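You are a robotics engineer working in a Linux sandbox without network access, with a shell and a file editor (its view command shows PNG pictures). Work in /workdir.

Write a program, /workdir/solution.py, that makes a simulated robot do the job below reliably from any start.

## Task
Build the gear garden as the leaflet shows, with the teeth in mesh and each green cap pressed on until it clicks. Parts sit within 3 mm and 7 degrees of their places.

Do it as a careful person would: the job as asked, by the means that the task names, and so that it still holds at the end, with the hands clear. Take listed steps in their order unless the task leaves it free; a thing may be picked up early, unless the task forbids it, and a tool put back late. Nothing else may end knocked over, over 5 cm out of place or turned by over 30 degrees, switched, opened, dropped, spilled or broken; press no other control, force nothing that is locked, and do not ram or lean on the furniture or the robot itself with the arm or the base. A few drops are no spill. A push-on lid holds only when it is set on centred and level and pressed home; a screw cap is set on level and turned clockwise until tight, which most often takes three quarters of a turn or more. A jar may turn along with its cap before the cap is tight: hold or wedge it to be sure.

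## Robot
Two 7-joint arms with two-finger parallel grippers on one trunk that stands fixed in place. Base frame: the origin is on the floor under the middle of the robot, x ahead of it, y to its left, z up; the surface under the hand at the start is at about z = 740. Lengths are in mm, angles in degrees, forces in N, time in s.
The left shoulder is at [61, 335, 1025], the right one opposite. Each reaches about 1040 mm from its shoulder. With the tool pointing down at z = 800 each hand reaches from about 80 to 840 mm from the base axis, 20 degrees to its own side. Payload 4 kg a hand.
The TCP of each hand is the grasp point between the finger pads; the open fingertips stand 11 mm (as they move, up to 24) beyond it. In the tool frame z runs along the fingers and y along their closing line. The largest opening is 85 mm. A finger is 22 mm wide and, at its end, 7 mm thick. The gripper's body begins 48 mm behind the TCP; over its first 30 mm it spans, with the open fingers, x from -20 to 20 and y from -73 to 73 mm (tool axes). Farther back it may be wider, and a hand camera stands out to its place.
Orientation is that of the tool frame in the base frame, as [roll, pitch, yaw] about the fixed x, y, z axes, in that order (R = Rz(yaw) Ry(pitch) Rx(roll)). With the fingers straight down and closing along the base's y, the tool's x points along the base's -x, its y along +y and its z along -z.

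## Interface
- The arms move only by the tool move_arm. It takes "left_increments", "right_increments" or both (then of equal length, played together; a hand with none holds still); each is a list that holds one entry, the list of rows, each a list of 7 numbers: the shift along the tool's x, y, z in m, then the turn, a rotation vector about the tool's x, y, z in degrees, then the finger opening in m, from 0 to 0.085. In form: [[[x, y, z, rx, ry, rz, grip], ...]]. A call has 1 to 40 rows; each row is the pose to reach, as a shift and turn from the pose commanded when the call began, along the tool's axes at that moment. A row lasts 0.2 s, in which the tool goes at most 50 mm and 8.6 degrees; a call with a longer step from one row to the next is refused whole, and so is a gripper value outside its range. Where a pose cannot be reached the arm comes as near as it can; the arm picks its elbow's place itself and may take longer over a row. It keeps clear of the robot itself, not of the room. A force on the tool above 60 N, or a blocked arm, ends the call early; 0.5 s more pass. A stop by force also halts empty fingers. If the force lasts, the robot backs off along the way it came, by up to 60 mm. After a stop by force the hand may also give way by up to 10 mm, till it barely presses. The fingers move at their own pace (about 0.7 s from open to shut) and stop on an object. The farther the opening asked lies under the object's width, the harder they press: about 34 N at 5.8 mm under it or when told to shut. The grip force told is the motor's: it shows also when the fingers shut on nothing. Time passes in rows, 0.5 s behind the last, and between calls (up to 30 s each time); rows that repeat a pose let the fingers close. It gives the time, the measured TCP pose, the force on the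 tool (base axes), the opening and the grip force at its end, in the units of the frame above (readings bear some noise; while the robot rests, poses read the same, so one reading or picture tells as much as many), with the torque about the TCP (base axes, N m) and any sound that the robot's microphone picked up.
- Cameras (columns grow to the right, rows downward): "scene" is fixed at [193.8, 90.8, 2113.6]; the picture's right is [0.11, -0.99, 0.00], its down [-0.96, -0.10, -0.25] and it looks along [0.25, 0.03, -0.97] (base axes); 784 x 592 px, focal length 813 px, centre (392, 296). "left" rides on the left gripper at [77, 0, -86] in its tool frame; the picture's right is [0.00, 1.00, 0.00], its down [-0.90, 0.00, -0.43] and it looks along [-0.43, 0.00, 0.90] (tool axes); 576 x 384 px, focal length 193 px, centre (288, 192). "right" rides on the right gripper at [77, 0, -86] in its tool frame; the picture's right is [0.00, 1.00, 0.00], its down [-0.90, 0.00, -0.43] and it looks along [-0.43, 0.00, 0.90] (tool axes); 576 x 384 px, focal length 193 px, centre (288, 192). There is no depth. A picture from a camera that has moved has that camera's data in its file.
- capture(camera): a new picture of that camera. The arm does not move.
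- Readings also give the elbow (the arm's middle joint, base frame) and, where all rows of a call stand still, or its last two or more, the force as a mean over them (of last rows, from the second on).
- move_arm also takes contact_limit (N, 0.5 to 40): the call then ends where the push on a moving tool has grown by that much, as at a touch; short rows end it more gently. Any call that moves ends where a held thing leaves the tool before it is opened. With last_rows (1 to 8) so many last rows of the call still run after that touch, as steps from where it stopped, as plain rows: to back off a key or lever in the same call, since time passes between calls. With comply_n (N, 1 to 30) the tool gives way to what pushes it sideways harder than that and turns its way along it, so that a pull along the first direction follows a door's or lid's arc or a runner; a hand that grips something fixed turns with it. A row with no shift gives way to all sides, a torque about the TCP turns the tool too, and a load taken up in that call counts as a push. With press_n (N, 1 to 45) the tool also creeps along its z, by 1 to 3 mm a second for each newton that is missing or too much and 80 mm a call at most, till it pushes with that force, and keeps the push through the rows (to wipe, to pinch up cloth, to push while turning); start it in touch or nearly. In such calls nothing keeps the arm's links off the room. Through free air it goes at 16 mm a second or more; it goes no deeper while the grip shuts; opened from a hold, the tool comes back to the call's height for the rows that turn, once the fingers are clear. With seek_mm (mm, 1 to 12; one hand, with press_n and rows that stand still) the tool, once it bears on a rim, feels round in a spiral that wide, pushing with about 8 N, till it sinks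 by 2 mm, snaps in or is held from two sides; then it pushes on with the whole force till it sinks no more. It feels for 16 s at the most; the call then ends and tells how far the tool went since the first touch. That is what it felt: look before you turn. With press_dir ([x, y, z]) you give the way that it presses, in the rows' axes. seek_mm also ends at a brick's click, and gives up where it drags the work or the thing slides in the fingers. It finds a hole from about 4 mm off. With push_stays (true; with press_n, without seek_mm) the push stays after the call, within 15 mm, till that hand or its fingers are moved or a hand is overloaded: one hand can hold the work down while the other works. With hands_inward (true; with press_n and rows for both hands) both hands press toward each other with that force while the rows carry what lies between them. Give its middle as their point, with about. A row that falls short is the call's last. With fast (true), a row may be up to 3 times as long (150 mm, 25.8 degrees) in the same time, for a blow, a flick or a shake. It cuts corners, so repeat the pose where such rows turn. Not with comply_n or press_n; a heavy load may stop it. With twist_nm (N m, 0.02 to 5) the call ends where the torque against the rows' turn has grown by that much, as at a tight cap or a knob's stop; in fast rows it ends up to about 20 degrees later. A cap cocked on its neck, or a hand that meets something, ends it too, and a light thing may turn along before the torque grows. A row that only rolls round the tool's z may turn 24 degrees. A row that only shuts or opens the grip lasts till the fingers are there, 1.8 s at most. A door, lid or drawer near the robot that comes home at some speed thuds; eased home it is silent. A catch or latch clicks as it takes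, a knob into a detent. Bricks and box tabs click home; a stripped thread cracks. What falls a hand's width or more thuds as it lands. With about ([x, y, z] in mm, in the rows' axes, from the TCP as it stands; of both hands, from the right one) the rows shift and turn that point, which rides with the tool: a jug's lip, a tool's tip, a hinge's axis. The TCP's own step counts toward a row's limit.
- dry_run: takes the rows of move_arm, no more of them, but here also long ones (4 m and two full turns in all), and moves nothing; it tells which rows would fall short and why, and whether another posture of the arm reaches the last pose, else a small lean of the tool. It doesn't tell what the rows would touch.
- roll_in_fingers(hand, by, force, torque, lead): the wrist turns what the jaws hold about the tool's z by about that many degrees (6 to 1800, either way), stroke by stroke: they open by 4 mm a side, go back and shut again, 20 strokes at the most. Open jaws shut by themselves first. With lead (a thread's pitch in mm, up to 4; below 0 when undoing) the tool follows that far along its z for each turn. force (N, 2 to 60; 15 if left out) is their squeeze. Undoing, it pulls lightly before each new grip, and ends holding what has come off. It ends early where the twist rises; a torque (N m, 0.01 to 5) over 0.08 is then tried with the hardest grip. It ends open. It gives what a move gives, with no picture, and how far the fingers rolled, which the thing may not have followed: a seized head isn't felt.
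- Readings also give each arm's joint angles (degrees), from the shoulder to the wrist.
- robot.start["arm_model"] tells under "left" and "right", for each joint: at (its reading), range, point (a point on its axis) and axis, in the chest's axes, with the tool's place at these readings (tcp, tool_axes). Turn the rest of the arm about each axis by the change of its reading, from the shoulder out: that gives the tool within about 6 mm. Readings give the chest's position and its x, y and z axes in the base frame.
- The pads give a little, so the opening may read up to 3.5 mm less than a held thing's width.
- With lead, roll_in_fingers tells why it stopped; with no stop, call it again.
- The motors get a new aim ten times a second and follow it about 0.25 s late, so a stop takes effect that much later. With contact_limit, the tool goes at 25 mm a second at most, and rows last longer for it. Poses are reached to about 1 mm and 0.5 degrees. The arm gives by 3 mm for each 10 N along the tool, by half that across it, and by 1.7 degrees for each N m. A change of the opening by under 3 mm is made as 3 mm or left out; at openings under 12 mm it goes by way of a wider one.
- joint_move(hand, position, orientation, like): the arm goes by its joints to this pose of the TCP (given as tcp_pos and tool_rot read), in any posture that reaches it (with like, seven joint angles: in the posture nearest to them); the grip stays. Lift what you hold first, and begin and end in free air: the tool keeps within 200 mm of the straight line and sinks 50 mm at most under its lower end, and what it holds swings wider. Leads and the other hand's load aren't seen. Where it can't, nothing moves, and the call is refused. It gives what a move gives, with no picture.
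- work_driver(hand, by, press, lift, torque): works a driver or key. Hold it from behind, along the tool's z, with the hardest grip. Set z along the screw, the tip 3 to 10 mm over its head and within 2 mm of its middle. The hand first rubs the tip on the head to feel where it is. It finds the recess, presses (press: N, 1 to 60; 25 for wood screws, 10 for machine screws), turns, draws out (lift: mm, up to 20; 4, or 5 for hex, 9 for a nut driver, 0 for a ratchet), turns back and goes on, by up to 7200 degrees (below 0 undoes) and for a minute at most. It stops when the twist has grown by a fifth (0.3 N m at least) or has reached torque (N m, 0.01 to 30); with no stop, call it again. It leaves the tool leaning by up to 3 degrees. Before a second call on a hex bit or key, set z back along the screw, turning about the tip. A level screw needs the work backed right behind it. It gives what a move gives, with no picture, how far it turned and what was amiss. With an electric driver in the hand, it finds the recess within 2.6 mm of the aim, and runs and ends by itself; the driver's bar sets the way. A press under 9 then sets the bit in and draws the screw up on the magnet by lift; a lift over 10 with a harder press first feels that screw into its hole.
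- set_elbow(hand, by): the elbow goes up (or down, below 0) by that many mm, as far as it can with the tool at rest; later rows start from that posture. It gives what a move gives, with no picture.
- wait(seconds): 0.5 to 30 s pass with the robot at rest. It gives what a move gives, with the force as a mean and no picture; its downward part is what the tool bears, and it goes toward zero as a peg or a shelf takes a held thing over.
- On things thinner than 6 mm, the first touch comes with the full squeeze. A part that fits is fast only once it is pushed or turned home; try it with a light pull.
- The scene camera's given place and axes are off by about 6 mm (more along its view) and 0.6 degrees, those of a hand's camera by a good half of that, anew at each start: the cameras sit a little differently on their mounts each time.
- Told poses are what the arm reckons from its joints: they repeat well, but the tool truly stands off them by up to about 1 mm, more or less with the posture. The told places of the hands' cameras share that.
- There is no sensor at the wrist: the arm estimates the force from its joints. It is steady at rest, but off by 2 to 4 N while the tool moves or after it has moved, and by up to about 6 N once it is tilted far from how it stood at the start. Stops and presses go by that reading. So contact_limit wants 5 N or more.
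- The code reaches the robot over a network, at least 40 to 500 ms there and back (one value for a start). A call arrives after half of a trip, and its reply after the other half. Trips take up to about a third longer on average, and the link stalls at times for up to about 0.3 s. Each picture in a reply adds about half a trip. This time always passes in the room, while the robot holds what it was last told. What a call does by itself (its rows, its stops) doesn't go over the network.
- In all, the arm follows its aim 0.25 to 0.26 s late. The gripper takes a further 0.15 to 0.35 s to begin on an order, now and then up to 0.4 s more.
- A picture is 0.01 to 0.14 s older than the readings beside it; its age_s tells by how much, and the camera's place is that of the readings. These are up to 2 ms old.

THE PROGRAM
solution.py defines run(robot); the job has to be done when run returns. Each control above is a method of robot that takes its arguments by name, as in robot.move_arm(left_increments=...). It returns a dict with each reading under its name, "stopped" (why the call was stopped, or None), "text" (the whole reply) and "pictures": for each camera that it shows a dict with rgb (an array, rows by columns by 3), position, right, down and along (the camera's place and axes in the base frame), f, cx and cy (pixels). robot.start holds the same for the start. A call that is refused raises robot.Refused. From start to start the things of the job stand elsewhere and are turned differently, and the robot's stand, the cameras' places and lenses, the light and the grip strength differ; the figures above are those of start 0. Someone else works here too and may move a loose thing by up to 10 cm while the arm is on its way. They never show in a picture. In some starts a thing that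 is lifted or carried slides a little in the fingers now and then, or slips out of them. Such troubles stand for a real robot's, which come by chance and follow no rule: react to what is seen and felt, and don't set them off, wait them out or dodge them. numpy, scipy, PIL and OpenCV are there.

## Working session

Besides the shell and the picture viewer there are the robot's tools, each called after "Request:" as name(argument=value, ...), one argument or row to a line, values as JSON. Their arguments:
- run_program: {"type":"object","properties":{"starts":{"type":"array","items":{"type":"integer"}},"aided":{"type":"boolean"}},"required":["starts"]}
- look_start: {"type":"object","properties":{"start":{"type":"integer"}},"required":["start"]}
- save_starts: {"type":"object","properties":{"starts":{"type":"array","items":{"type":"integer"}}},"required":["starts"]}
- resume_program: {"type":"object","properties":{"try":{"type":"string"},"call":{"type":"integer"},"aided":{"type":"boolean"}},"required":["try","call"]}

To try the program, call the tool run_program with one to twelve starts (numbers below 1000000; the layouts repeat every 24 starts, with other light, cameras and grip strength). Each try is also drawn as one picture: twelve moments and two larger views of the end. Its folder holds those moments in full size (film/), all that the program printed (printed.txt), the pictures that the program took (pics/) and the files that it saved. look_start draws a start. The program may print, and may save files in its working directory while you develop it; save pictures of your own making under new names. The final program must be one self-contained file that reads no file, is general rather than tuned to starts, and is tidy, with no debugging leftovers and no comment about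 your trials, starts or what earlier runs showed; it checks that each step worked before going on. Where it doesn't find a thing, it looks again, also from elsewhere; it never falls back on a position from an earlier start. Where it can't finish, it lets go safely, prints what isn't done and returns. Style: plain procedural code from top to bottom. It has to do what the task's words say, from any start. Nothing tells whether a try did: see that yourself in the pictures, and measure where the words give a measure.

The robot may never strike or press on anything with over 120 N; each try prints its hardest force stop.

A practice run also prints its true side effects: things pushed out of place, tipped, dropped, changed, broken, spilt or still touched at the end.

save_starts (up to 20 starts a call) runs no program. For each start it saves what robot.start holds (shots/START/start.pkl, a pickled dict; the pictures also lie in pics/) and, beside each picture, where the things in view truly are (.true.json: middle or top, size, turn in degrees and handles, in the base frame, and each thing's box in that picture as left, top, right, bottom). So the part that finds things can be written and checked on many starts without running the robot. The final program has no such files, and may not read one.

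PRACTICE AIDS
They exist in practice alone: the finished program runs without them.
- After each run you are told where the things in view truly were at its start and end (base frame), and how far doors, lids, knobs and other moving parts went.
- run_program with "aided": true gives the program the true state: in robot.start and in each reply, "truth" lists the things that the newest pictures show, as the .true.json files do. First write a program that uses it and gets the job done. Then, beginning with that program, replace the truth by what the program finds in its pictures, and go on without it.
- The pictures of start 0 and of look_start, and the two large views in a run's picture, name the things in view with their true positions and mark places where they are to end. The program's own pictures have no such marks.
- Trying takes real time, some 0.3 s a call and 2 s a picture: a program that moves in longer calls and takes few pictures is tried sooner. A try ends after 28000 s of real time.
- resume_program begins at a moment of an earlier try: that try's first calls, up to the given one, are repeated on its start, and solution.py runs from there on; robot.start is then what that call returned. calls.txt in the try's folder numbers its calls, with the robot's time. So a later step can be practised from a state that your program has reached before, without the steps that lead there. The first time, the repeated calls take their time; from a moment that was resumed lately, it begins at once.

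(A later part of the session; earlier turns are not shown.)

Request:
run_program(
  starts=[98,104,102,108,109,111,112,113],
  aided=true,
)

```text
start 98: the program ran to its end; ended at 1171 s after 922 calls; force stops 0; side effects: none; picture: runs/032_start98/film.png
truly, at the start (base frame, mm): wooden axle middle [492.0, -103.0, 774.0], turned 178.0 degrees; red gear middle [645.0, 493.0, 770.0], turned 83.0 degrees; wooden axle middle [445.0, -80.0, 765.0], turned -164.0 degrees; yellow gear middle [750.0, 267.0, 761.0], turned 54.0 degrees; wooden axle middle [453.0, -121.0, 765.0], turned 1.0 degrees; blue gear middle [549.0, 442.0, 757.0], turned 153.0 degrees; wooden axle middle [697.0, -121.0, 774.0], turned -27.0 degrees; orange gear middle [395.0, 235.0, 752.0], turned -24.0 degrees; wooden axle middle [510.0, -182.0, 763.0], turned -31.0 degrees; purple gear middle [756.0, 446.0, 761.0], turned 94.0 degrees; wooden axle middle [487.0, -17.0, 774.0], turned 179.0 degrees; pink gear middle [631.0, 380.0, 761.0], turned -5.0 degrees; daisy disc middle [763.0, -95.0, 765.0], turned -90.0 degrees; axle cap middle [753.0, -147.0, 757.0], turned -124.0 degrees; axle cap middle [748.0, 97.0, 757.0], turned -11.0 degrees; axle cap middle [702.0, -80.0, 757.0], turned -46.0 degrees
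truly, at the end (base frame, mm): red gear middle [585.0, 268.0, 796.0], turned 66.0 degrees; yellow gear middle [624.0, 236.0, 787.0], turned -42.0 degrees; blue gear middle [608.0, 192.0, 783.0], turned -147.0 degrees; orange gear middle [638.0, 157.0, 787.0], turned 48.0 degrees; purple gear middle [616.0, 111.0, 787.0], turned 32.0 degrees; pink gear middle [589.0, 62.0, 787.0], turned 9.0 degrees; daisy disc middle [608.0, 192.0, 795.0], turned -41.0 degrees; axle cap middle [590.0, 62.0, 809.0], turned -118.0 degrees; axle cap middle [624.0, 236.0, 809.0], turned -8.0 degrees; axle cap middle [616.0, 111.0, 809.0], turned -34.0 degrees; axle cap middle [585.0, 268.0, 809.0], turned 29.0 degrees; axle cap middle [608.0, 192.0, 809.0], turned 100.0 degrees; axle cap middle [638.0, 157.0, 809.0], turned 16.0 degrees; yellow t-shirt middle [570.0, -475.0, 762.0], its own corners (two of the hem, then the upper outer ends) [[520.0, -498.0, 743.0], [574.0, -469.0, 742.0], [603.0, -537.0, 741.0], [526.0, -360.0, 741.0]], the middle of its top edge [615.0, -440.0, 742.0], 22% lying open; towel middle [534.0, 690.0, 764.0], its own corners [[489.0, 815.0, 741.0], [589.0, 708.0, 741.0], [419.0, 608.0, 745.0], [560.0, 799.0, 767.0]], 16% lying open; axle holder middle [548.0, -97.0, 759.0], turned -90.0 degrees
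The gear garden is built.

start 104: the simulator could not run this start; take another

start 102: the program ran to its end; ended at 1338 s after 909 calls; force stops 0; side effects: none; picture: runs/032_start102/film.png
truly, at the start (base frame, mm): wooden axle middle [495.0, -78.0, 774.0], turned 11.0 degrees; red gear middle [596.0, 482.0, 770.0], turned -79.0 degrees; wooden axle middle [428.0, -68.0, 765.0], turned 131.0 degrees; yellow gear middle [741.0, 359.0, 761.0], turned 142.0 degrees; wooden axle middle [484.0, -145.0, 774.0], turned 163.0 degrees; blue gear middle [416.0, 462.0, 748.0], turned 57.0 degrees; wooden axle middle [736.0, 45.0, 774.0], turned -46.0 degrees; orange gear middle [453.0, 310.0, 757.0], turned 150.0 degrees; wooden axle middle [669.0, -9.0, 774.0], turned -51.0 degrees; purple gear middle [750.0, 505.0, 761.0], turned 171.0 degrees; wooden axle middle [624.0, -154.0, 774.0], turned 153.0 degrees; pink gear middle [631.0, 380.0, 761.0], turned -5.0 degrees; daisy disc middle [763.0, -95.0, 765.0], turned -90.0 degrees; axle cap middle [734.0, 102.0, 757.0], turned -86.0 degrees; axle cap middle [692.0, -155.0, 757.0], turned 46.0 degrees; axle cap middle [640.0, -56.0, 757.0], turned 128.0 degrees
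truly, at the end (base frame, mm): red gear middle [585.0, 268.0, 796.0], turned -80.0 degrees; yellow gear middle [624.0, 236.0, 787.0], turned 43.0 degrees; blue gear middle [608.0, 192.0, 783.0], turned 145.0 degrees; orange gear middle [638.0, 157.0, 787.0], turned -136.0 degrees; purple gear middle [616.0, 111.0, 787.0], turned 124.0 degrees; pink gear middle [590.0, 62.0, 787.0], turned -31.0 degrees; daisy disc middle [608.0, 193.0, 795.0], turned -30.0 degrees; axle cap middle [608.0, 193.0, 809.0], turned -88.0 degrees; axle cap middle [616.0, 111.0, 809.0], turned 31.0 degrees; axle cap middle [624.0, 236.0, 809.0], turned 135.0 degrees; axle cap middle [638.0, 157.0, 809.0], turned -131.0 degrees; axle cap middle [585.0, 268.0, 809.0], turned 38.0 degrees; axle cap middle [590.0, 62.0, 809.0], turned 94.0 degrees; yellow t-shirt middle [570.0, -475.0, 762.0], its own corners (two of the hem, then the upper outer ends) [[520.0, -498.0, 743.0], [574.0, -469.0, 742.0], [603.0, -537.0, 741.0], [526.0, -360.0, 741.0]], the middle of its top edge [615.0, -440.0, 742.0], 22% lying open; towel middle [534.0, 690.0, 764.0], its own corners [[489.0, 815.0, 741.0], [589.0, 708.0, 741.0], [419.0, 608.0, 745.0], [560.0, 799.0, 767.0]], 16% lying open; axle holder middle [548.0, -97.0, 759.0], turned -90.0 degrees
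The gear garden is built.

start 108: the program ran to its end; ended at 1359 s after 1062 calls; force stops 0; side effects: none; picture: runs/032_start108/film.png
truly, at the start (base frame, mm): wooden axle middle [523.0, -52.0, 781.0], turned -90.0 degrees; red gear middle [631.0, 475.0, 770.0], turned -90.0 degrees; wooden axle middle [409.0, -102.0, 748.0], turned -93.0 degrees; yellow gear middle [759.0, 376.0, 761.0], turned 43.0 degrees; wooden axle middle [774.0, -182.0, 774.0], turned 143.0 degrees; blue gear middle [521.0, 497.0, 757.0], turned -30.0 degrees; wooden axle middle [703.0, -250.0, 748.0], turned 47.0 degrees; orange gear middle [454.0, 376.0, 758.0], turned 88.0 degrees; wooden axle middle [686.0, -94.0, 774.0], turned 166.0 degrees; purple gear middle [726.0, 491.0, 761.0], turned 162.0 degrees; wooden axle middle [686.0, -28.0, 774.0], turned -111.0 degrees; pink gear middle [352.0, 495.0, 752.0], turned 176.0 degrees; daisy disc middle [763.0, -95.0, 765.0], turned -90.0 degrees; axle cap middle [776.0, 138.0, 757.0], turned -41.0 degrees; axle cap middle [760.0, -29.0, 757.0], turned -110.0 degrees; axle cap middle [488.0, -5.0, 757.0], turned -92.0 degrees
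truly, at the end (base frame, mm): red gear middle [585.0, 268.0, 796.0], turned -114.0 degrees; yellow gear middle [624.0, 235.0, 787.0], turned -43.0 degrees; blue gear middle [608.0, 193.0, 783.0], turned 33.0 degrees; orange gear middle [638.0, 157.0, 787.0], turned 138.0 degrees; purple gear middle [616.0, 111.0, 787.0], turned 121.0 degrees; pink gear middle [590.0, 61.0, 787.0], turned 10.0 degrees; daisy disc middle [609.0, 193.0, 795.0], turned -30.0 degrees; axle cap middle [608.0, 193.0, 809.0], turned -75.0 degrees; axle cap middle [638.0, 157.0, 809.0], turned -76.0 degrees; axle cap middle [624.0, 235.0, 809.0], turned -86.0 degrees; axle cap middle [590.0, 61.0, 809.0], turned -107.0 degrees; axle cap middle [585.0, 268.0, 809.0], turned -177.0 degrees; axle cap middle [616.0, 111.0, 809.0], turned -74.0 degrees; yellow t-shirt middle [570.0, -475.0, 762.0], its own corners (two of the hem, then the upper outer ends) [[520.0, -498.0, 743.0], [574.0, -469.0, 742.0], [603.0, -537.0, 741.0], [526.0, -360.0, 741.0]], the middle of its top edge [615.0, -440.0, 742.0], 22% lying open; towel middle [534.0, 690.0, 764.0], its own corners [[489.0, 815.0, 741.0], [589.0, 708.0, 741.0], [419.0, 608.0, 745.0], [560.0, 799.0, 767.0]], 16% lying open; axle holder middle [548.0, -97.0, 759.0], turned -90.0 degrees
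Setback: the left hand touched something on its way to the axle
Setback: the pink gear would not go on its seat
The gear garden is built.

start 109: the program ran to its end; ended at 5872 s after 4749 calls; force stops 0; side effects: none; picture: runs/032_start109/film.png
truly, at the start (base frame, mm): wooden axle middle [534.0, 43.0, 757.0], turned 7.0 degrees; red gear middle [631.0, 525.0, 770.0], turned -90.0 degrees; wooden axle middle [426.0, -22.0, 765.0], turned 123.0 degrees; yellow gear middle [735.0, 246.0, 761.0], turned 166.0 degrees; wooden axle middle [456.0, -74.0, 765.0], turned 86.0 degrees; blue gear middle [455.0, 542.0, 754.0], turned 158.0 degrees; wooden axle middle [445.0, 34.0, 765.0], turned 42.0 degrees; orange gear middle [450.0, 302.0, 757.0], turned -110.0 degrees; wooden axle middle [635.0, -1.0, 774.0], turned -105.0 degrees; purple gear middle [669.0, 441.0, 761.0], turned 93.0 degrees; wooden axle middle [746.0, 20.0, 774.0], turned -23.0 degrees; pink gear middle [751.0, 348.0, 761.0], turned -43.0 degrees; daisy disc middle [763.0, -45.0, 765.0], turned -90.0 degrees; axle cap middle [705.0, -15.0, 757.0], turned -115.0 degrees; axle cap middle [686.0, -92.0, 757.0], turned -58.0 degrees; axle cap middle [686.0, 36.0, 757.0], turned -135.0 degrees
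truly, at the end (base frame, mm): red gear middle [585.0, 318.0, 796.0], turned -73.0 degrees; yellow gear middle [625.0, 285.0, 787.0], turned 125.0 degrees; blue gear middle [609.0, 242.0, 783.0], turned -29.0 degrees; orange gear middle [638.0, 207.0, 787.0], turned -58.0 degrees; purple gear middle [616.0, 161.0, 787.0], turned 71.0 degrees; pink gear middle [590.0, 112.0, 787.0], turned -38.0 degrees; daisy disc middle [608.0, 242.0, 795.0], turned -138.0 degrees; axle cap middle [638.0, 207.0, 809.0], turned -115.0 degrees; axle cap middle [616.0, 161.0, 809.0], turned -54.0 degrees; axle cap middle [608.0, 243.0, 810.0], turned -121.0 degrees; axle cap middle [625.0, 285.0, 810.0], turned -176.0 degrees; axle cap middle [585.0, 318.0, 809.0], turned 98.0 degrees; axle cap middle [590.0, 111.0, 809.0], turned 121.0 degrees; yellow t-shirt middle [570.0, -425.0, 762.0], its own corners (two of the hem, then the upper outer ends) [[519.0, -448.0, 743.0], [574.0, -419.0, 742.0], [602.0, -487.0, 741.0], [526.0, -310.0, 741.0]], the middle of its top edge [615.0, -390.0, 742.0], 22% lying open; towel middle [534.0, 740.0, 764.0], its own corners [[489.0, 865.0, 741.0], [590.0, 758.0, 741.0], [419.0, 658.0, 745.0], [560.0, 849.0, 767.0]], 16% lying open; garden panel middle [593.0, 215.0, 760.0], turned -90.0 degrees
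Setback: the cap would not go on its seat
Setback: the cap is not on its seat
Setback: the cap is not where it was
Setback: the cap is not on its seat
Setback: the cap would not go on its seat
Setback: the cap would not go on its seat
Setback: the cap would not go on its seat
Setback: the cap would not go on its seat
Setback: no way was found to fetch the cap
Setback: no way was found to fetch the cap
Setback: no way was found to fetch the cap
Setback: no way was found to fetch the cap
Setback: no way was found to fetch the cap
Setback: no way was found to fetch the cap
Setback: no way was found to fetch the cap
Setback: no way was found to fetch the cap
Setback: no way was found to fetch the cap
Setback: no way was found to fetch the cap
Setback: no way was found to fetch the cap
Setback: no way was found to fetch the cap
Not done: cap (1 not in place)

start 111: the simulator could not run this start; take another

start 112: the simulator could not run this start; take another

start 113: the program ran to its end; ended at 1561 s after 1192 calls; force stops 0; side effects: none; picture: runs/032_start113/film.png
truly, at the start (base frame, mm): wooden axle middle [495.0, -24.0, 774.0], turned 25.0 degrees; red gear middle [607.0, 509.0, 770.0], turned 89.0 degrees; wooden axle middle [456.0, -109.0, 765.0], turned 13.0 degrees; yellow gear middle [729.0, 380.0, 761.0], turned -73.0 degrees; wooden axle middle [526.0, -259.0, 748.0], turned 10.0 degrees; blue gear middle [756.0, 289.0, 757.0], turned -47.0 degrees; wooden axle middle [629.0, -108.0, 757.0], turned 91.0 degrees; orange gear middle [527.0, 365.0, 761.0], turned -148.0 degrees; wooden axle middle [758.0, 79.0, 774.0], turned -140.0 degrees; purple gear middle [494.0, 447.0, 761.0], turned -90.0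 degrees; wooden axle middle [600.0, -249.0, 748.0], turned 177.0 degrees; pink gear middle [623.0, 412.0, 761.0], turned -92.0 degrees; daisy disc middle [763.0, -95.0, 765.0], turned -90.0 degrees; axle cap middle [358.0, -137.0, 748.0], turned 23.0 degrees; axle cap middle [730.0, 163.0, 757.0], turned 30.0 degrees; axle cap middle [710.0, 42.0, 757.0], turned -79.0 degrees
truly, at the end (base frame, mm): red gear middle [585.0, 268.0, 796.0], turned 64.0 degrees; yellow gear middle [624.0, 236.0, 787.0], turned -173.0 degrees; blue gear middle [608.0, 193.0, 783.0], turned -44.0 degrees; orange gear middle [638.0, 157.0, 787.0], turned -81.0 degrees; purple gear middle [616.0, 110.0, 787.0], turned 178.0 degrees; pink gear middle [590.0, 62.0, 787.0], turned -95.0 degrees; daisy disc middle [608.0, 193.0, 795.0], turned -45.0 degrees; axle cap middle [624.0, 236.0, 809.0], turned 25.0 degrees; axle cap middle [585.0, 268.0, 809.0], turned 107.0 degrees; axle cap middle [590.0, 62.0, 809.0], turned -78.0 degrees; axle cap middle [608.0, 192.0, 809.0], turned -124.0 degrees; axle cap middle [638.0, 157.0, 809.0], turned 158.0 degrees; axle cap middle [616.0, 111.0, 809.0], turned 98.0 degrees; yellow t-shirt middle [570.0, -475.0, 762.0], its own corners (two of the hem, then the upper outer ends) [[520.0, -498.0, 743.0], [574.0, -469.0, 742.0], [603.0, -537.0, 741.0], [526.0, -360.0, 741.0]], the middle of its top edge [615.0, -440.0, 742.0], 22% lying open; towel middle [534.0, 690.0, 764.0], its own corners [[489.0, 815.0, 741.0], [589.0, 708.0, 741.0], [419.0, 608.0, 745.0], [560.0, 799.0, 767.0]], 16% lying open; axle holder middle [548.0, -97.0, 759.0], turned -90.0 degrees
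Setback: the axle would not go on its seat
Setback: the cap is not where it was
The gear garden is built.
```

```bash
cd /workdir && cat src/d_board.py src/e_shapes.py src/f_fit.py
```

```text
# ---------------------------------------------------------------- board and calibration

def board_outlines(view, z):
    """Poses that the board may have, judged by the strip of grass along its long side."""
    points = grid_points((250, -450), (950, 750), z, 2.0)
    r, g, b = np.moveaxis(sample(smooth(view), project(view, points)) + 1, -1, 0)
    for greenness in (1.2, 1.1, 1.35):
        grass = in_sight(view, points) & (g > greenness * np.maximum(r, b))
        labels, count = ndimage.label(cv2.morphologyEx(grass.astype(np.uint8), cv2.MORPH_OPEN, np.ones((5, 5))))
        for label in range(1, count + 1):
            middle, size, angle = cv2.minAreaRect(points[labels == label][:, :2].astype(np.float32))
            if abs(max(size) - GRASS_LENGTH) < 20 and min(size) < 50:
                for extra in (0, 180):
                    axes = turn(UP * (angle + extra + (0 if size[0] < size[1] else 90)))
                    yield np.array([*middle, z]) + (BOARD_SIZE[0] / 2 - 4 - min(size) / 2) * axes[:, 0], axes


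def board_from_holes(numbers, places):
    """The level pose of the board that puts these holes at these places."""
    model, places = HOLES[numbers], np.asarray(places)
    a, b = model - model.mean(0), places[:, :2] - places[:, :2].mean(0)
    axes = turn(UP * heading([np.sum(a * b), np.sum(a[:, 0] * b[:, 1] - a[:, 1] * b[:, 0])]))
    return places.mean(0) - axes @ [*model.mean(0), 0], axes


def find_board(view, z):
    for board in board_outlines(view, z):
        found = holes_in(view, board, 12)
        if len(found) >= 4:
            return board_from_holes(list(found), on_plane(view, list(found.values()), z))
    return None


def holes_in(view, board, search):
    pixels = [find_hole(view, place, -board[1][:, 0], search) for place in hole_places(board)]
    return {number: pixel for number, pixel in enumerate(pixels) if pixel is not None}


def hole_places(board):
    return board[0] + np.c_[HOLES, np.zeros(len(HOLES))] @ board[1].T


def find_hole(view, place, stem, search):
    """The pixel of a hole's middle near the given place, or None. Its stem leaves it along `stem`."""
    blue = smooth(view)[..., 2].copy()
    grain = np.linalg.norm(place - view["at"]) / view["f"]
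    spokes = np.array([level(a) for a in heading(stem) + np.linspace(45, 315, 25)])
    radii = np.arange(1.0, HOLE_RADIUS + 1.5 + 2.2 * grain, 0.1)
    shifts = grid_points((-search, -search), (search + 0.1, search + 0.1), 0, 1.0).reshape(-1, 1, 3)
    inner = sample(blue, project(view, place + shifts + 2 * spokes[::2])).max(1)
    outer = sample(blue, project(view, place + shifts + radii[-5] * spokes[::2])).min(1)
    middle = place + shifts[np.argmax((outer - inner) / (outer + 20)), 0]
    basis = np.c_[spokes[:, :2], np.ones(len(spokes))]
    for _ in range(3):
        profile = sample(blue, project(view, middle + spokes[:, None] * radii[:, None]))
        dark, light = profile[:, :5].mean(1), profile[:, -8:].mean(1)
        if np.min(light - dark) < 15:
            return None
        radius = radii[0] + 0.1 * np.clip((light[:, None] - profile) / (light - dark)[:, None], -0.2, 1.2).sum(1)
        circle = np.linalg.lstsq(basis, radius, rcond=None)[0]
        middle = middle + [circle[0], circle[1], 0]
    is_round = np.std(radius - basis @ circle) < 0.1 + 0.2 * grain and abs(circle[2] - HOLE_RADIUS) < 0.4 + 0.5 * grain
    return project(view, middle) if is_round and in_sight(view, middle + 8 * spokes).all() else None


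def pad_edges(views, mount):
    """Points on the open fingers' outline, where the pictures show them and the direction across each edge."""
    edges = np.concatenate([PAD_EDGES, PAD_EDGES * [1, -1, 1]])
    along = np.repeat(edges[:, 1] - edges[:, 0], 6, 0)
    points = np.repeat(edges[:, 0], 6, 0) + along * np.tile(np.linspace(0, 1, 6), 6)[:, None]
    camera = place_camera(dict(views[0], tool=(np.zeros(3), np.eye(3))), mount)
    backdrop = np.percentile([view["rgb"].mean(-1) for view in views], 75, axis=0).astype(np.float32)
    pixels = project(camera, points)
    across = unit(project(camera, points + unit(along)) - pixels)[:, ::-1] * [-1, 1]
    steps = np.arange(-4, 4.01, 0.1)
    profile = sample(cv2.GaussianBlur(backdrop, (0, 0), 0.6), pixels[:, None] + across[:, None] * steps[:, None])
    slope = np.abs(ndimage.gaussian_filter1d(profile, 4, order=1, axis=1))
    return camera, points, pixels + across * steps[slope.argmax(1)][:, None], across


def colour_gains(views, board):
    """The gains that give the mat behind the board its own colour in these pictures."""
    points = board[0] + grid_points((110, -200), (191, 201), -BOARD_HEIGHT, 8.0) @ board[1].T
    seen = np.concatenate([sample(smooth(view), project(view, points))[in_sight(view, points)] for view in views]) + 1
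    return PAINT["mat"] / (np.median(seen / seen[:, 1:2], 0) * np.percentile(seen[:, 1], 75))


def calibrate(hand, views, board):
    """Finds the camera's mount and colour cast, the offsets of the arm's joints and the board as this arm sees it."""
    start = x = np.r_[np.zeros(12), board[0], heading(board[1][:, 0])]
    leeway = np.r_[[30] * 3, [3.5] * 3, [0.7] * 6, [1e3] * 4 if hand == "left" else [2, 2, 1, 0.5]]
    for search, with_pads in ((12, False), (4, False), (3, True), (3, True)):
        views = [placed(view, x[:6], x[6:12]) for view in views]
        sights = [(view, holes_in(view, board, search)) for view in views]
        sights = [(view, list(found), np.array(list(found.values()))) for view, found in sights if found]
        if len(sights) < 5:
            return None
        camera, points, pixels, across = pad_edges(views, x[:6])

        def misfit(y):
            holes = hole_places((y[12:15], turn(UP * y[15])))
            errors = [(project(placed(view, y[:6], y[6:12]), holes[numbers]) - seen).ravel() for view, numbers, seen in sights]
            pads = np.sum((project(place_camera(camera, y[:6]), points) - pixels) * across, 1)
            return np.concatenate(errors + [with_pads * pads, (y - start) / leeway])

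        fit = least_squares(misfit, x, loss="cauchy", f_scale=0.6)
        x, board = fit.x, (fit.x[12:15], turn(UP * fit.x[15]))
    if np.median(np.abs(fit.fun)) > 0.5:
        return None
    state[hand].update(mount=x[:6], offsets=x[6:12], gains=colour_gains(views, board), board=board)
    state[hand].update(aim=measured(hand), trust=0)
    return board

# ---------------------------------------------------------------- shapes

def circle(radius, z, pitch):
    angles = np.linspace(0, 2 * np.pi, max(6, int(2 * np.pi * radius / pitch)), endpoint=False)
    return np.c_[radius * np.cos(angles), radius * np.sin(angles), np.full(len(angles), float(z))]


def spread(corners, pitch):
    """Evenly spaced points along a line through the corners, with the line's direction at each."""
    steps = np.diff(corners, axis=0)
    run = np.r_[0, np.cumsum(np.linalg.norm(steps, axis=1))]
    count = max(1, round(run[-1] / pitch))
    at = (np.arange(count) + 0.5) * run[-1] / count
    index = np.searchsorted(run, at) - 1
    return corners[index] + unit(steps)[index] * (at - run[index])[:, None], unit(steps)[index]


@cache
def rim_corners(kind):
    """The closed, anticlockwise outline of a gear's or the daisy's top face."""
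    count = TEETH[kind]
    if kind == "daisy":
        angles = np.radians(np.linspace(-74, 74, 9))
        tooth = np.c_[PETAL_AT + PETAL_RADIUS * np.cos(angles), PETAL_RADIUS * np.sin(angles), np.full(9, HEIGHT[kind])]
    else:
        radius, half = MODULE * count / 2 + TOOTH_FLANK[:, 0], TOOTH_FLANK[:, 1]
        flank = np.c_[np.sqrt(radius ** 2 - half ** 2), half, np.full(len(half), GEAR_BODY)]
        root = (radius[0] + 0.3) * level(180 / count) + GEAR_BODY * UP
        tooth = np.concatenate([flank * [1, -1, 1], flank[::-1], [root]])
    corners = np.concatenate([tooth @ turn(UP * 360 * i / count).T for i in range(count)])
    return np.concatenate([corners, corners[:1]])


@cache
def flat_edges(kind):
    """Points along the painted faces' edges, with the direction of each edge; the paint lies to its left."""
    bore = circle(BORE_RADIUS, HEIGHT[kind], 2.0)
    points, along = spread(rim_corners(kind), 2.4)
    return np.concatenate([points, bore]), np.concatenate([along, unit(np.cross(bore, UP))])


@cache
def turned_edges(kind):
    """The places where a turned part can show an outline: along its sides and round its rims."""
    profile = PROFILE[kind]
    steps = np.diff(profile, axis=0)
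    normals = unit(steps[:, ::-1] * [1, -1])
    sides, rims = [], []
    for i in range(len(steps)):
        if steps[i, 1] > 1.2:
            sides += [(*point, *normals[i]) for point in spread(profile[i:i + 2], 2.0)[0]]
        if i and steps[i - 1, 0] * steps[i, 1] > steps[i - 1, 1] * steps[i, 0]:
            for point in circle(*profile[i], 1.6):
                outward = unit(point * [1, 1, 0])
                rims.append([point, np.cross(UP, outward)] + [outward * n[0] + UP * n[1] for n in normals[i - 1:i + 1]])
    return np.array(sides), np.array(rims)


def inside_part(kind, points):
    radius, z = np.hypot(points[..., 0], points[..., 1]), points[..., 2]
    if kind in PROFILE:
        profile = PROFILE[kind]
        return radius < np.interp(z, profile[:, 1] + 1e-4 * np.arange(len(profile)), profile[:, 0]) - 0.05
    inside = (radius < HUB_RADIUS + 0.8) & (z > GEAR_BODY) & (z < HEIGHT[kind])
    if kind == "red":
        inside |= (np.hypot(points[..., 0] - KNOB_AT, points[..., 1]) < KNOB_RADIUS + 0.8) & (z < KNOB_TOP)
    return inside


def outline(kind, pose, eye):
    """Points on a part's outline as seen from the eye, with the outward direction across the outline."""
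    eye = (eye - pose[0]) @ pose[1]
    if kind in PROFILE:
        sides, rims = turned_edges(kind)
        facing = np.sum(rims[:, 2:] * (eye - rims[:, :1]), -1)
        rims = rims[facing[:, 0] * facing[:, 1] < 0]
        across = unit(np.cross(rims[:, 1], eye - rims[:, 0]))
        across *= np.sign(np.sum(across * (rims[:, 2] + rims[:, 3]), 1))[:, None]
        cosine = (sides[:, 0] + sides[:, 3] / sides[:, 2] * (sides[:, 1] - eye[2])) / (np.hypot(*eye[:2]) + 1e-6)
        sides, angle = np.tile(sides[abs(cosine) < 1], (2, 1)), np.arccos(cosine[abs(cosine) < 1])
        angle = np.arctan2(eye[1], eye[0]) + np.r_[angle, -angle]
        outward = np.c_[np.cos(angle), np.sin(angle), 0 * angle]
        points = np.concatenate([rims[:, 0], outward * sides[:, :1] + UP * sides[:, 1:2]])
        across = np.concatenate([across, outward * sides[:, 2:3] + UP * sides[:, 3:]])
        reach = np.arange(-45.0, 46.0, 2.0) * (kind == "axle")
    else:
        points, along = flat_edges(kind)
        across = unit(np.cross(along, eye - points))
        reach = np.arange(1.0, 38.0, 3.0)
    rays = (points + 0.6 * across)[:, None] + unit(eye - points)[:, None] * reach[:, None]
    shown = ~inside_part(kind, rays).any(1)
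    return pose[0] + points[shown] @ pose[1].T, across[shown] @ pose[1].T


@cache
def surface(kind):
    """Points all over a part."""
    if kind in PROFILE:
        return np.concatenate([circle(r, z, 0.9) for r, z in spread(PROFILE[kind], 0.9)[0]])
    rim = spread(rim_corners(kind), 0.9)[0]
    points = [rim * [share, share, 1] for share in np.arange(1.0, 0.3, -0.03)] + [rim * [1, 1, 0], rim * [1, 1, 0.5]]
    points += [circle(r, HEIGHT[kind], 0.9) for r in np.arange(HUB_RADIUS, BORE_RADIUS, -0.8)]
    points += [circle(HUB_RADIUS, z, 0.9) for z in np.arange(GEAR_BODY, HEIGHT[kind], 2.0)]
    if kind == "red":
        points += [circle(r, z, 0.9) + [KNOB_AT, 0, 0] for r in (1, 2.2, 3.4, KNOB_RADIUS)
                   for z in np.arange(KNOB_TOP, GEAR_BODY, -2.0)]
    return np.concatenate(points)


def radius_of(kind):
    return np.linalg.norm(surface(kind)[:, :2], axis=1).max()


def centre_of(kind, pose):
    return pose[0] + pose[1][:, 2] * HEIGHT[kind] / 2


def middle_of(part):
    return centre_of(part["kind"], part["pose"])


def points_on(part, every=1):
    return part["pose"][0] + surface(part["kind"])[::every] @ part["pose"][1].T


def pose_about(kind, centre, axes):
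    return centre - axes[:, 2] * HEIGHT[kind] / 2, axes


def tilt_of(pose):
    return angle_between(pose[1][:, 2], UP)


# ---------------------------------------------------------------- what stands on the table

def map_cells(points):
    cells = np.rint(points[..., :2] - MAP_CORNER).astype(int)
    return np.clip(cells[..., 0], 0, MAP_SIZE[0] - 1), np.clip(cells[..., 1], 0, MAP_SIZE[1] - 1)


def height_map(without=(), with_parts=True):
    """The height of everything that is known, at a pitch of 1 mm."""
    heights = np.full(MAP_SIZE, state["table"], np.float32)
    for corners, top in sorted(state["blocks"], key=lambda block: block[1]):
        cv2.fillConvexPoly(heights, np.rint(corners[:, 1::-1] - MAP_CORNER[::-1]).astype(np.int32), float(top))
    for part in state["parts"] if with_parts else ():
        if not any(part is other for other in without):
            points = points_on(part)
            np.maximum.at(heights, map_cells(points), points[:, 2].astype(np.float32))
    return heights


def in_the_open(points, eye, heights):
    """Which points have nothing that is known between them and the eye."""
    rays = points[:, None] + unit(eye - points)[:, None] * np.arange(1.5, 80.0, 2.5)[:, None]
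    return np.all(rays[..., 2] > heights[map_cells(rays)] - 1.5, 1)


# ---------------------------------------------------------------- fitting a shape to pictures

def paint_image(view, kind):
    """The picture as an image in which this kind of part stands out; for turned parts it keeps three channels."""
    if kind not in view:
        paint = np.array(PAINT[kind], float)
        tint = unit(paint - paint.mean())
        if kind in PROFILE:
            weights = (np.eye(3) + (2.5 if kind == "cap" else 1.0) * np.outer(tint, tint)) / 1.5
        else:
            weights = np.array([0.5, 0, 0.5]) if kind == "daisy" else 1.5 * tint
        view[kind] = smooth(view) @ weights.astype(np.float32)
    return view[kind]


def edge_offsets(view, kind, pose, search, heights):
    """For each visible outline point: where it is, the way across, how far off the picture's edge lies, how clear."""
    points, across = outline(kind, pose, view["at"])
    grain = np.linalg.norm(pose[0] - view["at"]) / view["f"]
    shown = in_sight(view, points + 1.2 * grain * across)
    if heights is not None:
        shown &= in_the_open(points + 0.8 * across, view["at"], heights)
    points, across = points[shown], across[shown]
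    if len(points) < 8:
        return None
    steps = np.arange(-search - 1.0, search + 1.01, 0.25)
    along = np.cross(across, unit(view["at"] - points))
    lines = points[:, None] + across[:, None] * (grain * steps)[:, None]
    image = paint_image(view, kind)
    left, right = (sample(image, project(view, lines + side * grain * along[:, None])) for side in (-0.6, 0.6))
    profile = (left + right) / 2
    slope, skew = profile[:, :-6] - profile[:, 6:], 1.25 * (left - right)[:, 3:-3]
    if kind in PROFILE:
        slope, skew = np.linalg.norm(slope, axis=-1), np.linalg.norm(skew, axis=-1)
    light = sample(smooth(view), project(view, points)).max(-1, keepdims=True) + 30
    contrast = np.maximum(slope - 1.2 * abs(skew), 0) / light
    clearness = contrast / (contrast + 0.04)
    is_peak = (slope[:, 1:-1] >= slope[:, :-2]) & (slope[:, 1:-1] > slope[:, 2:])
    merit = is_peak * (clearness * contrast ** 0.25)[:, 1:-1] * np.exp(-(steps[4:-4] / search) ** 2)
    rows, best = np.arange(len(points)), merit.argmax(1) + 1
    before, at, after = (slope[rows, best + i] for i in (-1, 0, 1))
    offset = steps[best + 3] + 0.125 * np.clip((after - before) / np.maximum(2 * at - before - after, 1e-6), -1, 1)
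    return points, across, offset * grain, clearness[rows, best] * (merit.max(1) > 0), grain


def fit_pose(kind, pose, views, heights, searches=(3.0, 2.0, 1.5, 1.25), leeway=(8, 8, 8, 15, 15, 15), frame=None):
    """Moves a part's outline onto the edges in the pictures. Gives the pose and how well the pictures bear it out.

    The leeway tells how far it may shift along and turn about the frame's axes."""
    frame = np.eye(3) if frame is None else frame
    stiffness = np.diag(1 / np.square(leeway))
    moved, support = np.zeros(6), 0.0
    for search in searches:
        found = [edge_offsets(view, kind, pose, search, heights) for view in views]
        found = [edges for edges in found if edges is not None]
        if not found:
            return pose, 0.0
        points, across, offset, clearness = (np.concatenate([edges[i] for edges in found]) for i in range(4))
        grain = np.concatenate([np.full(len(edges[0]), edges[4]) for edges in found])
        centre = centre_of(kind, pose)
        slopes = np.c_[across @ frame, np.radians(np.cross(points - centre, across) @ frame)]
        step = np.zeros(6)
        for width in (0.7, 0.45, 0.3):
            error = (offset - slopes @ step) / grain
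            weight = clearness / (1 + (error / (width * search)) ** 2) ** 2 / grain ** 2
            step = np.linalg.solve(slopes.T * weight @ slopes + stiffness, slopes.T * weight @ offset - stiffness @ moved)
        moved += step
        pose = pose_about(kind, centre + frame @ step[:3], turn(frame @ step[3:]) @ pose[1])
        support = float(np.mean(clearness * np.exp(-((offset - slopes @ step) / grain / 0.9) ** 2)))
    return pose, support
```

```bash
cd /workdir && cat src/g_find.py
```

```text
# ---------------------------------------------------------------- finding things

def tint_of(colours):
    logs = np.log(np.asarray(colours, np.float32) + 8)
    return logs[..., :2] - logs[..., 1:]


def painted(view, kind):
    """Which pixels are nearer to this paint than to any other; the daisy and the mat differ in brightness only."""
    if "paints" not in view:
        tint = tint_of(cv2.GaussianBlur(smooth(view), (0, 0), 0.8))
        names = [name for name in PAINT if name != "daisy"]
        view["paints"] = names, np.argmin([np.square(tint - tint_of(PAINT[name])).sum(-1) for name in names], 0).astype(np.uint8)
    names, nearest = view["paints"]
    if kind not in ("daisy", "mat"):
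        return nearest == names.index(kind)
    bright = smooth(view).min(-1)
    if kind == "mat":
        return (nearest == names.index("mat")) & (bright < 150)
    darkest = cv2.erode(cv2.blur(bright, (9, 9)), np.ones((51, 51)))
    return (nearest == names.index("mat")) & (bright > np.minimum(2.2 * darkest + 20, 160))


def share_seen_as(views, kind, points):
    """For each point, the share of the nearby views that show this paint there; -1 where none shows the point."""
    votes, count = np.zeros(points.shape[:-1]), np.zeros(points.shape[:-1])
    for view in views:
        near = np.linalg.norm((points - view["at"])[..., :2], axis=-1) < view["at"][2] - state["table"] + 10
        weight = in_sight(view, points[near])
        votes[near] += weight * sample(painted(view, kind).astype(np.float32), project(view, points[near]))
        count[near] += weight
    return np.where(count > 0, votes / np.maximum(count, 1), -1)


def patches(mask, points, closing, opening):
    """The corners of a rectangle round each patch of the mask that is wider than the opening (in cells)."""
    mask = cv2.morphologyEx(mask.astype(np.uint8), cv2.MORPH_CLOSE, np.ones((closing, closing)))
    labels, count = ndimage.label(cv2.morphologyEx(mask, cv2.MORPH_OPEN, np.ones((opening, opening))))
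    cells = sorted((points[labels == label][:, :2].astype(np.float32) for label in range(1, count + 1)), key=len)
    return [cv2.boxPoints(cv2.minAreaRect(patch)).astype(float) for patch in cells[::-1]]


def side_lengths(corners):
    return np.linalg.norm(corners - np.roll(corners, 1, 0), axis=1)


def best_box(gain, row, column):
    """The rows and the columns of the rectangle round a cell that takes in the most gain."""
    box = [slice(row - 40, row + 40), slice(column - 70, column + 70)]
    for axis in (0, 1, 0, 1):
        box[axis], middle = slice(None), (row, column)[axis]
        total = np.cumsum(gain[tuple(box)].sum(1 - axis))
        box[axis] = slice(total[:middle].argmin() + 1, middle + total[middle:].argmax() + 1)
    return tuple(box)


def find_blocks(views):
    """Finds the big things that the hands have to keep off: the mat, the board, the rack and the leaflet."""
    table, board = state["table"], state["board"]
    corners = np.array([[1, 1, 0], [1, -1, 0], [-1, -1, 0], [-1, 1, 0]]) * [*BOARD_SIZE, 0] / 2
    blocks = [((board[0] + corners @ board[1].T)[:, :2], board[0][2])]
    cells = grid_points((-350, -600), (420, 600), -BOARD_HEIGHT, 2.0)
    points = board[0] + cells @ board[1].T
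    beside_board = np.any(np.abs(cells[..., :2]) > np.array(BOARD_SIZE) / 2 + 6, -1)
    paper = (share_seen_as(views, "daisy", points) > 0.55) & (cells[..., 0] > BOARD_SIZE[0] / 2 + 20)
    dark = share_seen_as(views, "mat", points)
    mat = best_box(np.where(beside_board & ~paper & (dark >= 0), np.sign(dark - 0.5), 0), 350 // 2, 600 // 2)
    blocks.append((points[mat][[0, 0, -1, -1], [0, -1, -1, 0], :2], table + MAT_HEIGHT))
    wood = share_seen_as(views, "axle", points + RACK_HEIGHT * UP) * beside_board
    racks = patches(wood[mat][2:-2, 2:-2] > 0.9, points[mat][2:-2, 2:-2], 1, 7)
    blocks += [(corners, table + MAT_HEIGHT + RACK_HEIGHT) for corners in racks if side_lengths(corners).min() > 50]
    for corners in patches(paper & (share_seen_as(views, "axle", points) < 0.5), points, 3, 3):
        if side_lengths(corners).max() > 200:
            behind = cv2.convexHull(np.concatenate([corners, corners + [200, 0]]).astype(np.float32))[:, 0]
            blocks += [(behind + [height * np.tan(np.radians(LEAFLET_LEAN)), 0], table + MAT_HEIGHT + height + 20)
                       for height in np.arange(0, LEAFLET_HEIGHT, 20)]
    for side in (-1, 1):
        unseen = np.array([[-600, 0], [600, 0], [600, 600], [-600, 600]]) + [0, WORK_AREA_HALF_WIDTH]
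        blocks.append((board[0][:2] + unseen * [1, side], table + 60))
    state["blocks"] = blocks


def slopes_of(view, kind):
    """The direction of the sharp edge at each pixel, as long as the edge is clear (up to one)."""
    if ("slopes", kind) not in view:
        image = paint_image(view, kind)
        image = cv2.GaussianBlur(image, (0, 0), 0.7) - (kind in PROFILE) * cv2.GaussianBlur(image, (0, 0), 3.5)
        slopes = np.stack([cv2.Sobel(image, -1, 1, 0), cv2.Sobel(image, -1, 0, 1)], -1) / 8
        if kind in PROFILE:
            strongest = np.square(slopes).sum(-1).argmax(-1)
            slopes = 1.6 * np.take_along_axis(slopes, strongest[..., None, None], 2)[:, :, 0]
        slopes /= smooth(view).max(-1, keepdims=True) + 30
        view["slopes", kind] = slopes / (np.linalg.norm(slopes, axis=-1, keepdims=True) + 0.025)
    return view["slopes", kind]


def hint_image(view, kind):
    """How much each pixel's surroundings look like a part of this kind: its paint or, for wood, its corners."""
    grain = (view["at"][2] - state["table"]) / view["f"]
    size = 4.2 if kind in PROFILE else 11.0
    hint = cv2.GaussianBlur(painted(view, kind).astype(np.float32), (0, 0), size / grain)
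    if kind in ("axle", "daisy"):
        x, y = np.moveaxis(slopes_of(view, kind), -1, 0) * (hint > 0.25)
        xx, xy, yy = (cv2.GaussianBlur(v, (0, 0), 1.6 * size / grain) for v in (x * x, x * y, y * y))
        hint = 4.5 * ((xx + yy) / 2 - np.hypot((xx - yy) / 2, xy))
    return hint


def seeds(views, kind, low, high):
    """Places where the pictures agree on a hint of such a part, the likeliest first."""
    points = grid_points(low, high, 0, 3.0) + UP * (state["table"] + np.array([10.0, 22.0, 38.0]))[:, None, None, None]
    total, count = np.zeros(points.shape[:-1]), np.zeros(points.shape[:-1])
    for view in views:
        near = np.linalg.norm((points - view["at"])[..., :2], axis=-1) < view["at"][2] - state["table"]
        weight = in_sight(view, points[near]) / np.linalg.norm(points[near] - view["at"], axis=-1) ** 2
        total[near] += weight * np.log(sample(hint_image(view, kind), project(view, points[near])) + 0.03)
        count[near] += weight
    hint = np.where(count > 0, np.exp(total / np.maximum(count, 1e-12)), 0).max(0)
    peaks = (hint > 0.3) & (hint == ndimage.maximum_filter(hint, 7))
    return points[1][peaks][np.argsort(-hint[peaks])]


@cache
def resting_ways(kind):
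    """Axes that a loose part may have, each with the height of its middle over the point that it rests on."""
    if kind in PROFILE:
        tilts, step = ((65, 82, 100, 117), 8) if kind == "axle" else ((90,), 15)
        ways = [np.eye(3)] + [turn([180, 0, 0])] * (kind == "cap")
        ways += [turn(UP * yaw) @ turn([0, tilt, 0]) for tilt in tilts for yaw in range(0, 360, step)]
    else:
        leans = [np.zeros(3)] + [tilt * level(yaw) for tilt in (15, 30) for yaw in range(0, 360, 45)]
        ways = [turn(lean) @ turn(UP * 360 * phase / 5 / TEETH[kind]) for lean in leans for phase in range(5)]
    return [(axes, -np.min((surface(kind) - UP * HEIGHT[kind] / 2) @ axes[2])) for axes in ways]


def likely_poses(kind, place, views, ground, taken):
    """Tries all ways of resting at all spots near the place, and gives the best few poses."""
    spots = grid_points(place[:2] - 18, place[:2] + 18.1, 0, 1.6 if kind in PROFILE else 2.0).reshape(-1, 3)
    levels = np.unique(ground[map_cells(grid_points(place[:2] - 36, place[:2] + 37, 0, 4.0))])
    trials, centres_at = [], {}
    for axes, rest in resting_ways(kind):
        lifts = [0.0] if axes[2, 2] < 0.99 or kind == "cap" else [0.0, -PEG_LENGTH] if kind == "axle" else [0.0, 6.0, 12.0]
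        heights = tuple(round(z + rest + lift) for z in levels for lift in lifts if -1 < z + lift - state["table"] < 60)
        if heights not in centres_at:
            centres = (spots + UP * np.array(heights)[:, None, None]).reshape(-1, 3)
            for view in views if kind in PROFILE else ():
                paint = cv2.dilate(painted(view, kind).astype(np.uint8), np.ones((3, 3) if kind == "axle" else (11, 11)))
                centres = centres[(sample(paint, project(view, centres)) > 0) | ~in_sight(view, centres)] if len(centres) else centres
            for other in taken:
                centres = centres[np.linalg.norm(centres - other, axis=1) > 11]
            centres_at[heights] = centres, [np.rint(project(view, centres)).astype(np.int32) for view in views]
        centres, centre_pixels = centres_at[heights]
        if len(centres) == 0:
            continue
        middle = centres.mean(0)
        total, count = np.zeros(len(centres)), 0
        for view, shifts in zip(views, centre_pixels):
            points, across = (values[::2] for values in outline(kind, pose_about(kind, middle, axes), view["at"]))
            shown = in_sight(view, points)
            pixels = project(view, points[shown])
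            normals = unit(project(view, points[shown] + across[shown]) - pixels) @ [-1, 1j]
            slopes = slopes_of(view, kind).view(np.complex64)
            stride = [1, slopes.shape[1]]
            cells = (shifts @ stride)[:, None] + np.rint(pixels - project(view, middle)).astype(int) @ stride
            match = (slopes.take(cells, mode="clip") * normals.astype(np.complex64)).real
            total += np.square(match if kind in PROFILE else np.maximum(match, 0)).sum(1)
            count += len(pixels)
        trials.append((total.max() / (count + 10), pose_about(kind, centres[total.argmax()], axes)))
    chosen = []
    for _, pose in sorted(trials, key=lambda trial: -trial[0]):
        if len(chosen) < 6 and all(angle_between(pose[1][:, 2], other[1][:, 2]) > 20 or
                                   np.linalg.norm(pose[0] - other[0]) > 8 for other in chosen):
            chosen.append(pose)
    return chosen


def best_views(views, place, count=4):
    """The nearest views of a place, if possible all from one hand."""
    ring = place + circle(20, 0, 16)
    ranked = sorted(((np.linalg.norm(view["at"] - place) * (3 - 2 * in_sight(view, ring).mean()), i)
                     for i, view in enumerate(views) if in_sight(view, ring).mean() > 0.5))
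    ranked = sorted((far + 70 * (views[i]["hand"] != views[ranked[0][1]]["hand"]), i) for far, i in ranked)
    return [views[i] for _, i in ranked[:count]]


def knob_forward(pose, views):
    """The red gear's pose, turned by whole teeth so that the knob stands on its x axis."""
    turns = [pose[1] @ turn(UP * 360 * i / TEETH["red"]) for i in range(TEETH["red"])]
    knobs = np.array([pose[0] + np.array([[KNOB_AT, 0, z] for z in np.arange(GEAR_BODY + 4, KNOB_TOP, 3.0)]) @ axes.T
                      for axes in turns])
    votes = sum((sample(painted(view, "axle").astype(np.float32), project(view, knobs)) - 0.5) * in_sight(view, knobs)
                for view in views)
    return pose[0], turns[votes.sum(1).argmax()]


def paint_share(kind, pose, views, heights):
    """How much of what should be the part's paint has that colour in the pictures."""
    points = np.array([[0.0, 0.0, z] for z in np.arange(4.0, HEIGHT[kind] - 2, 3.0)])
    if kind not in PROFILE:
        points = rim_corners(kind)[:-1:3] * [0.62, 0.62, 1]
    points = pose[0] + points @ pose[1].T
    votes = [sample(painted(view, kind).astype(np.float32), project(view, points))[
        in_sight(view, points) & in_the_open(points, view["at"], heights)] for view in views]
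    votes = np.concatenate(votes)
    return float(votes.mean()) if len(votes) else 0.0


def step_support(pose, views, heights):
    """How well the pictures show the edges across an axle, which a mere wooden ledge does not have."""
    found = filter(None, (edge_offsets(view, "axle", pose, 1.25, heights) for view in views))
    matches = [match for _, across, offset, clearness, grain in found
               for match in (clearness * np.exp(-(offset / grain / 0.9) ** 2))[abs(across @ pose[1][:, 2]) > 0.5]]
    return sum(matches) / max(len(matches), 8)


def off_the_ground(kind, pose, heights):
    """How far a part would be sunk into the ground, or afloat over it and over the other parts."""
    points = pose[0] + surface(kind)[::7] @ pose[1].T
    cells = map_cells(points + circle(4, 0, 3)[:, None])
    return max(np.max(height_map(with_parts=False)[cells].min(0) - points[:, 2]), np.min(points[:, 2] - heights[cells]))


def credit(kind, pose, support, views, heights):
    """The support of a fit, lowered if the paint is wrong, if a lying axle shows no steps, or if it could not rest so."""
    if kind == "axle" and tilt_of(pose) > 30:
        support = min(support, 1.3 * step_support(pose, views, heights))
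    if kind in PROFILE and tilt_of(pose) > 30:
        support /= 1 + (max(off_the_ground(kind, pose, heights) - 1.5, 0) / 4) ** 2
    return support * min(1.0, 0.4 + paint_share(kind, pose, views, heights))


def socket_votes(pose, views):
    """Above zero if the pictures show a cap's dark socket in the end that is taken for its foot, below zero if not."""
    votes = []
    for view, (level_of_end, sign) in product(views, ((0.0, 1), (HEIGHT["cap"], -1))):
        middle, ring = (pose[0] + circle(radius, level_of_end, 1.5) @ pose[1].T for radius in (1.2, 6.5))
        if sign * unit(middle[0] - view["at"]) @ pose[1][:, 2] > 0.4 and in_sight(view, ring).all():
            inner, outer = (sample(smooth(view), project(view, points))[:, 1] for points in (middle, ring))
            votes.append(sign if inner.min() < 0.62 * np.percentile(outer, 30) else -sign)
    return sum(votes) / max(len(votes), 1)


def settle(kind, pose, views, heights):
    """Fits a pose freely, then stands it exactly on end or lays it level if that is how it seems to rest."""
    pose, support = fit_pose(kind, pose, views, heights)
    for tilt in (0, 90, 180) if kind == "cap" else (0,):
        if abs(tilt_of(pose) - tilt) < dict(axle=5, cap=20).get(kind, 3):
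            axis = turn(UP * heading(pose[1][:, 2])) @ turn([0, tilt, 0]) @ UP
            axes = turn(swing(pose[1][:, 2], axis)) @ pose[1]
            pose, support = fit_pose(kind, pose_about(kind, centre_of(kind, pose), axes), views, heights,
                                     (1.5, 1.25), (3, 3, 3, 1e-3, 1e-3, 10))
    return pose, support


def refine(kind, pose, views, heights):
    """The best fit near a pose, with the red gear's knob and a cap's socket the right way round."""
    slides = (0, -4, 4) if kind == "axle" and tilt_of(pose) > 30 else (0,)
    pose, support = max((settle(kind, (pose[0] + slide * pose[1][:, 2], pose[1]), views, heights) for slide in slides),
                        key=lambda fit: fit[1])
    if kind == "cap":
        flipped = settle(kind, pose_about(kind, centre_of(kind, pose), pose[1] @ turn([180, 0, 0])), views, heights)
        return max((pose, support), flipped, key=lambda fit: fit[1] + 0.2 * socket_votes(fit[0], views))
    return knob_forward(pose, views) if kind == "red" else pose, support


def part_near(kind, place, views, ground, heights, taken):
    """The best fit of such a part near a place, with its support."""
    views = best_views(views, place)
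    fits = [refine(kind, pose, views, heights) for pose in likely_poses(kind, place, views[:3], ground, taken)] if views else []
    best = (0.0, None)
    for pose, support in fits:
        points = pose[0] + surface(kind)[::7] @ pose[1].T
        sunk = np.mean(points[:, 2] < heights[map_cells(points)] - 4)
        if sunk < 0.3 and all(np.linalg.norm(centre_of(kind, pose) - other) > 9 for other in taken):
            shown = max(in_sight(view, points).mean() for view in views)
            support = credit(kind, pose, support, views, heights) * min(1.0, shown / 0.9)
            best = max(best, (support, pose), key=lambda fit: fit[0])
    return best
```

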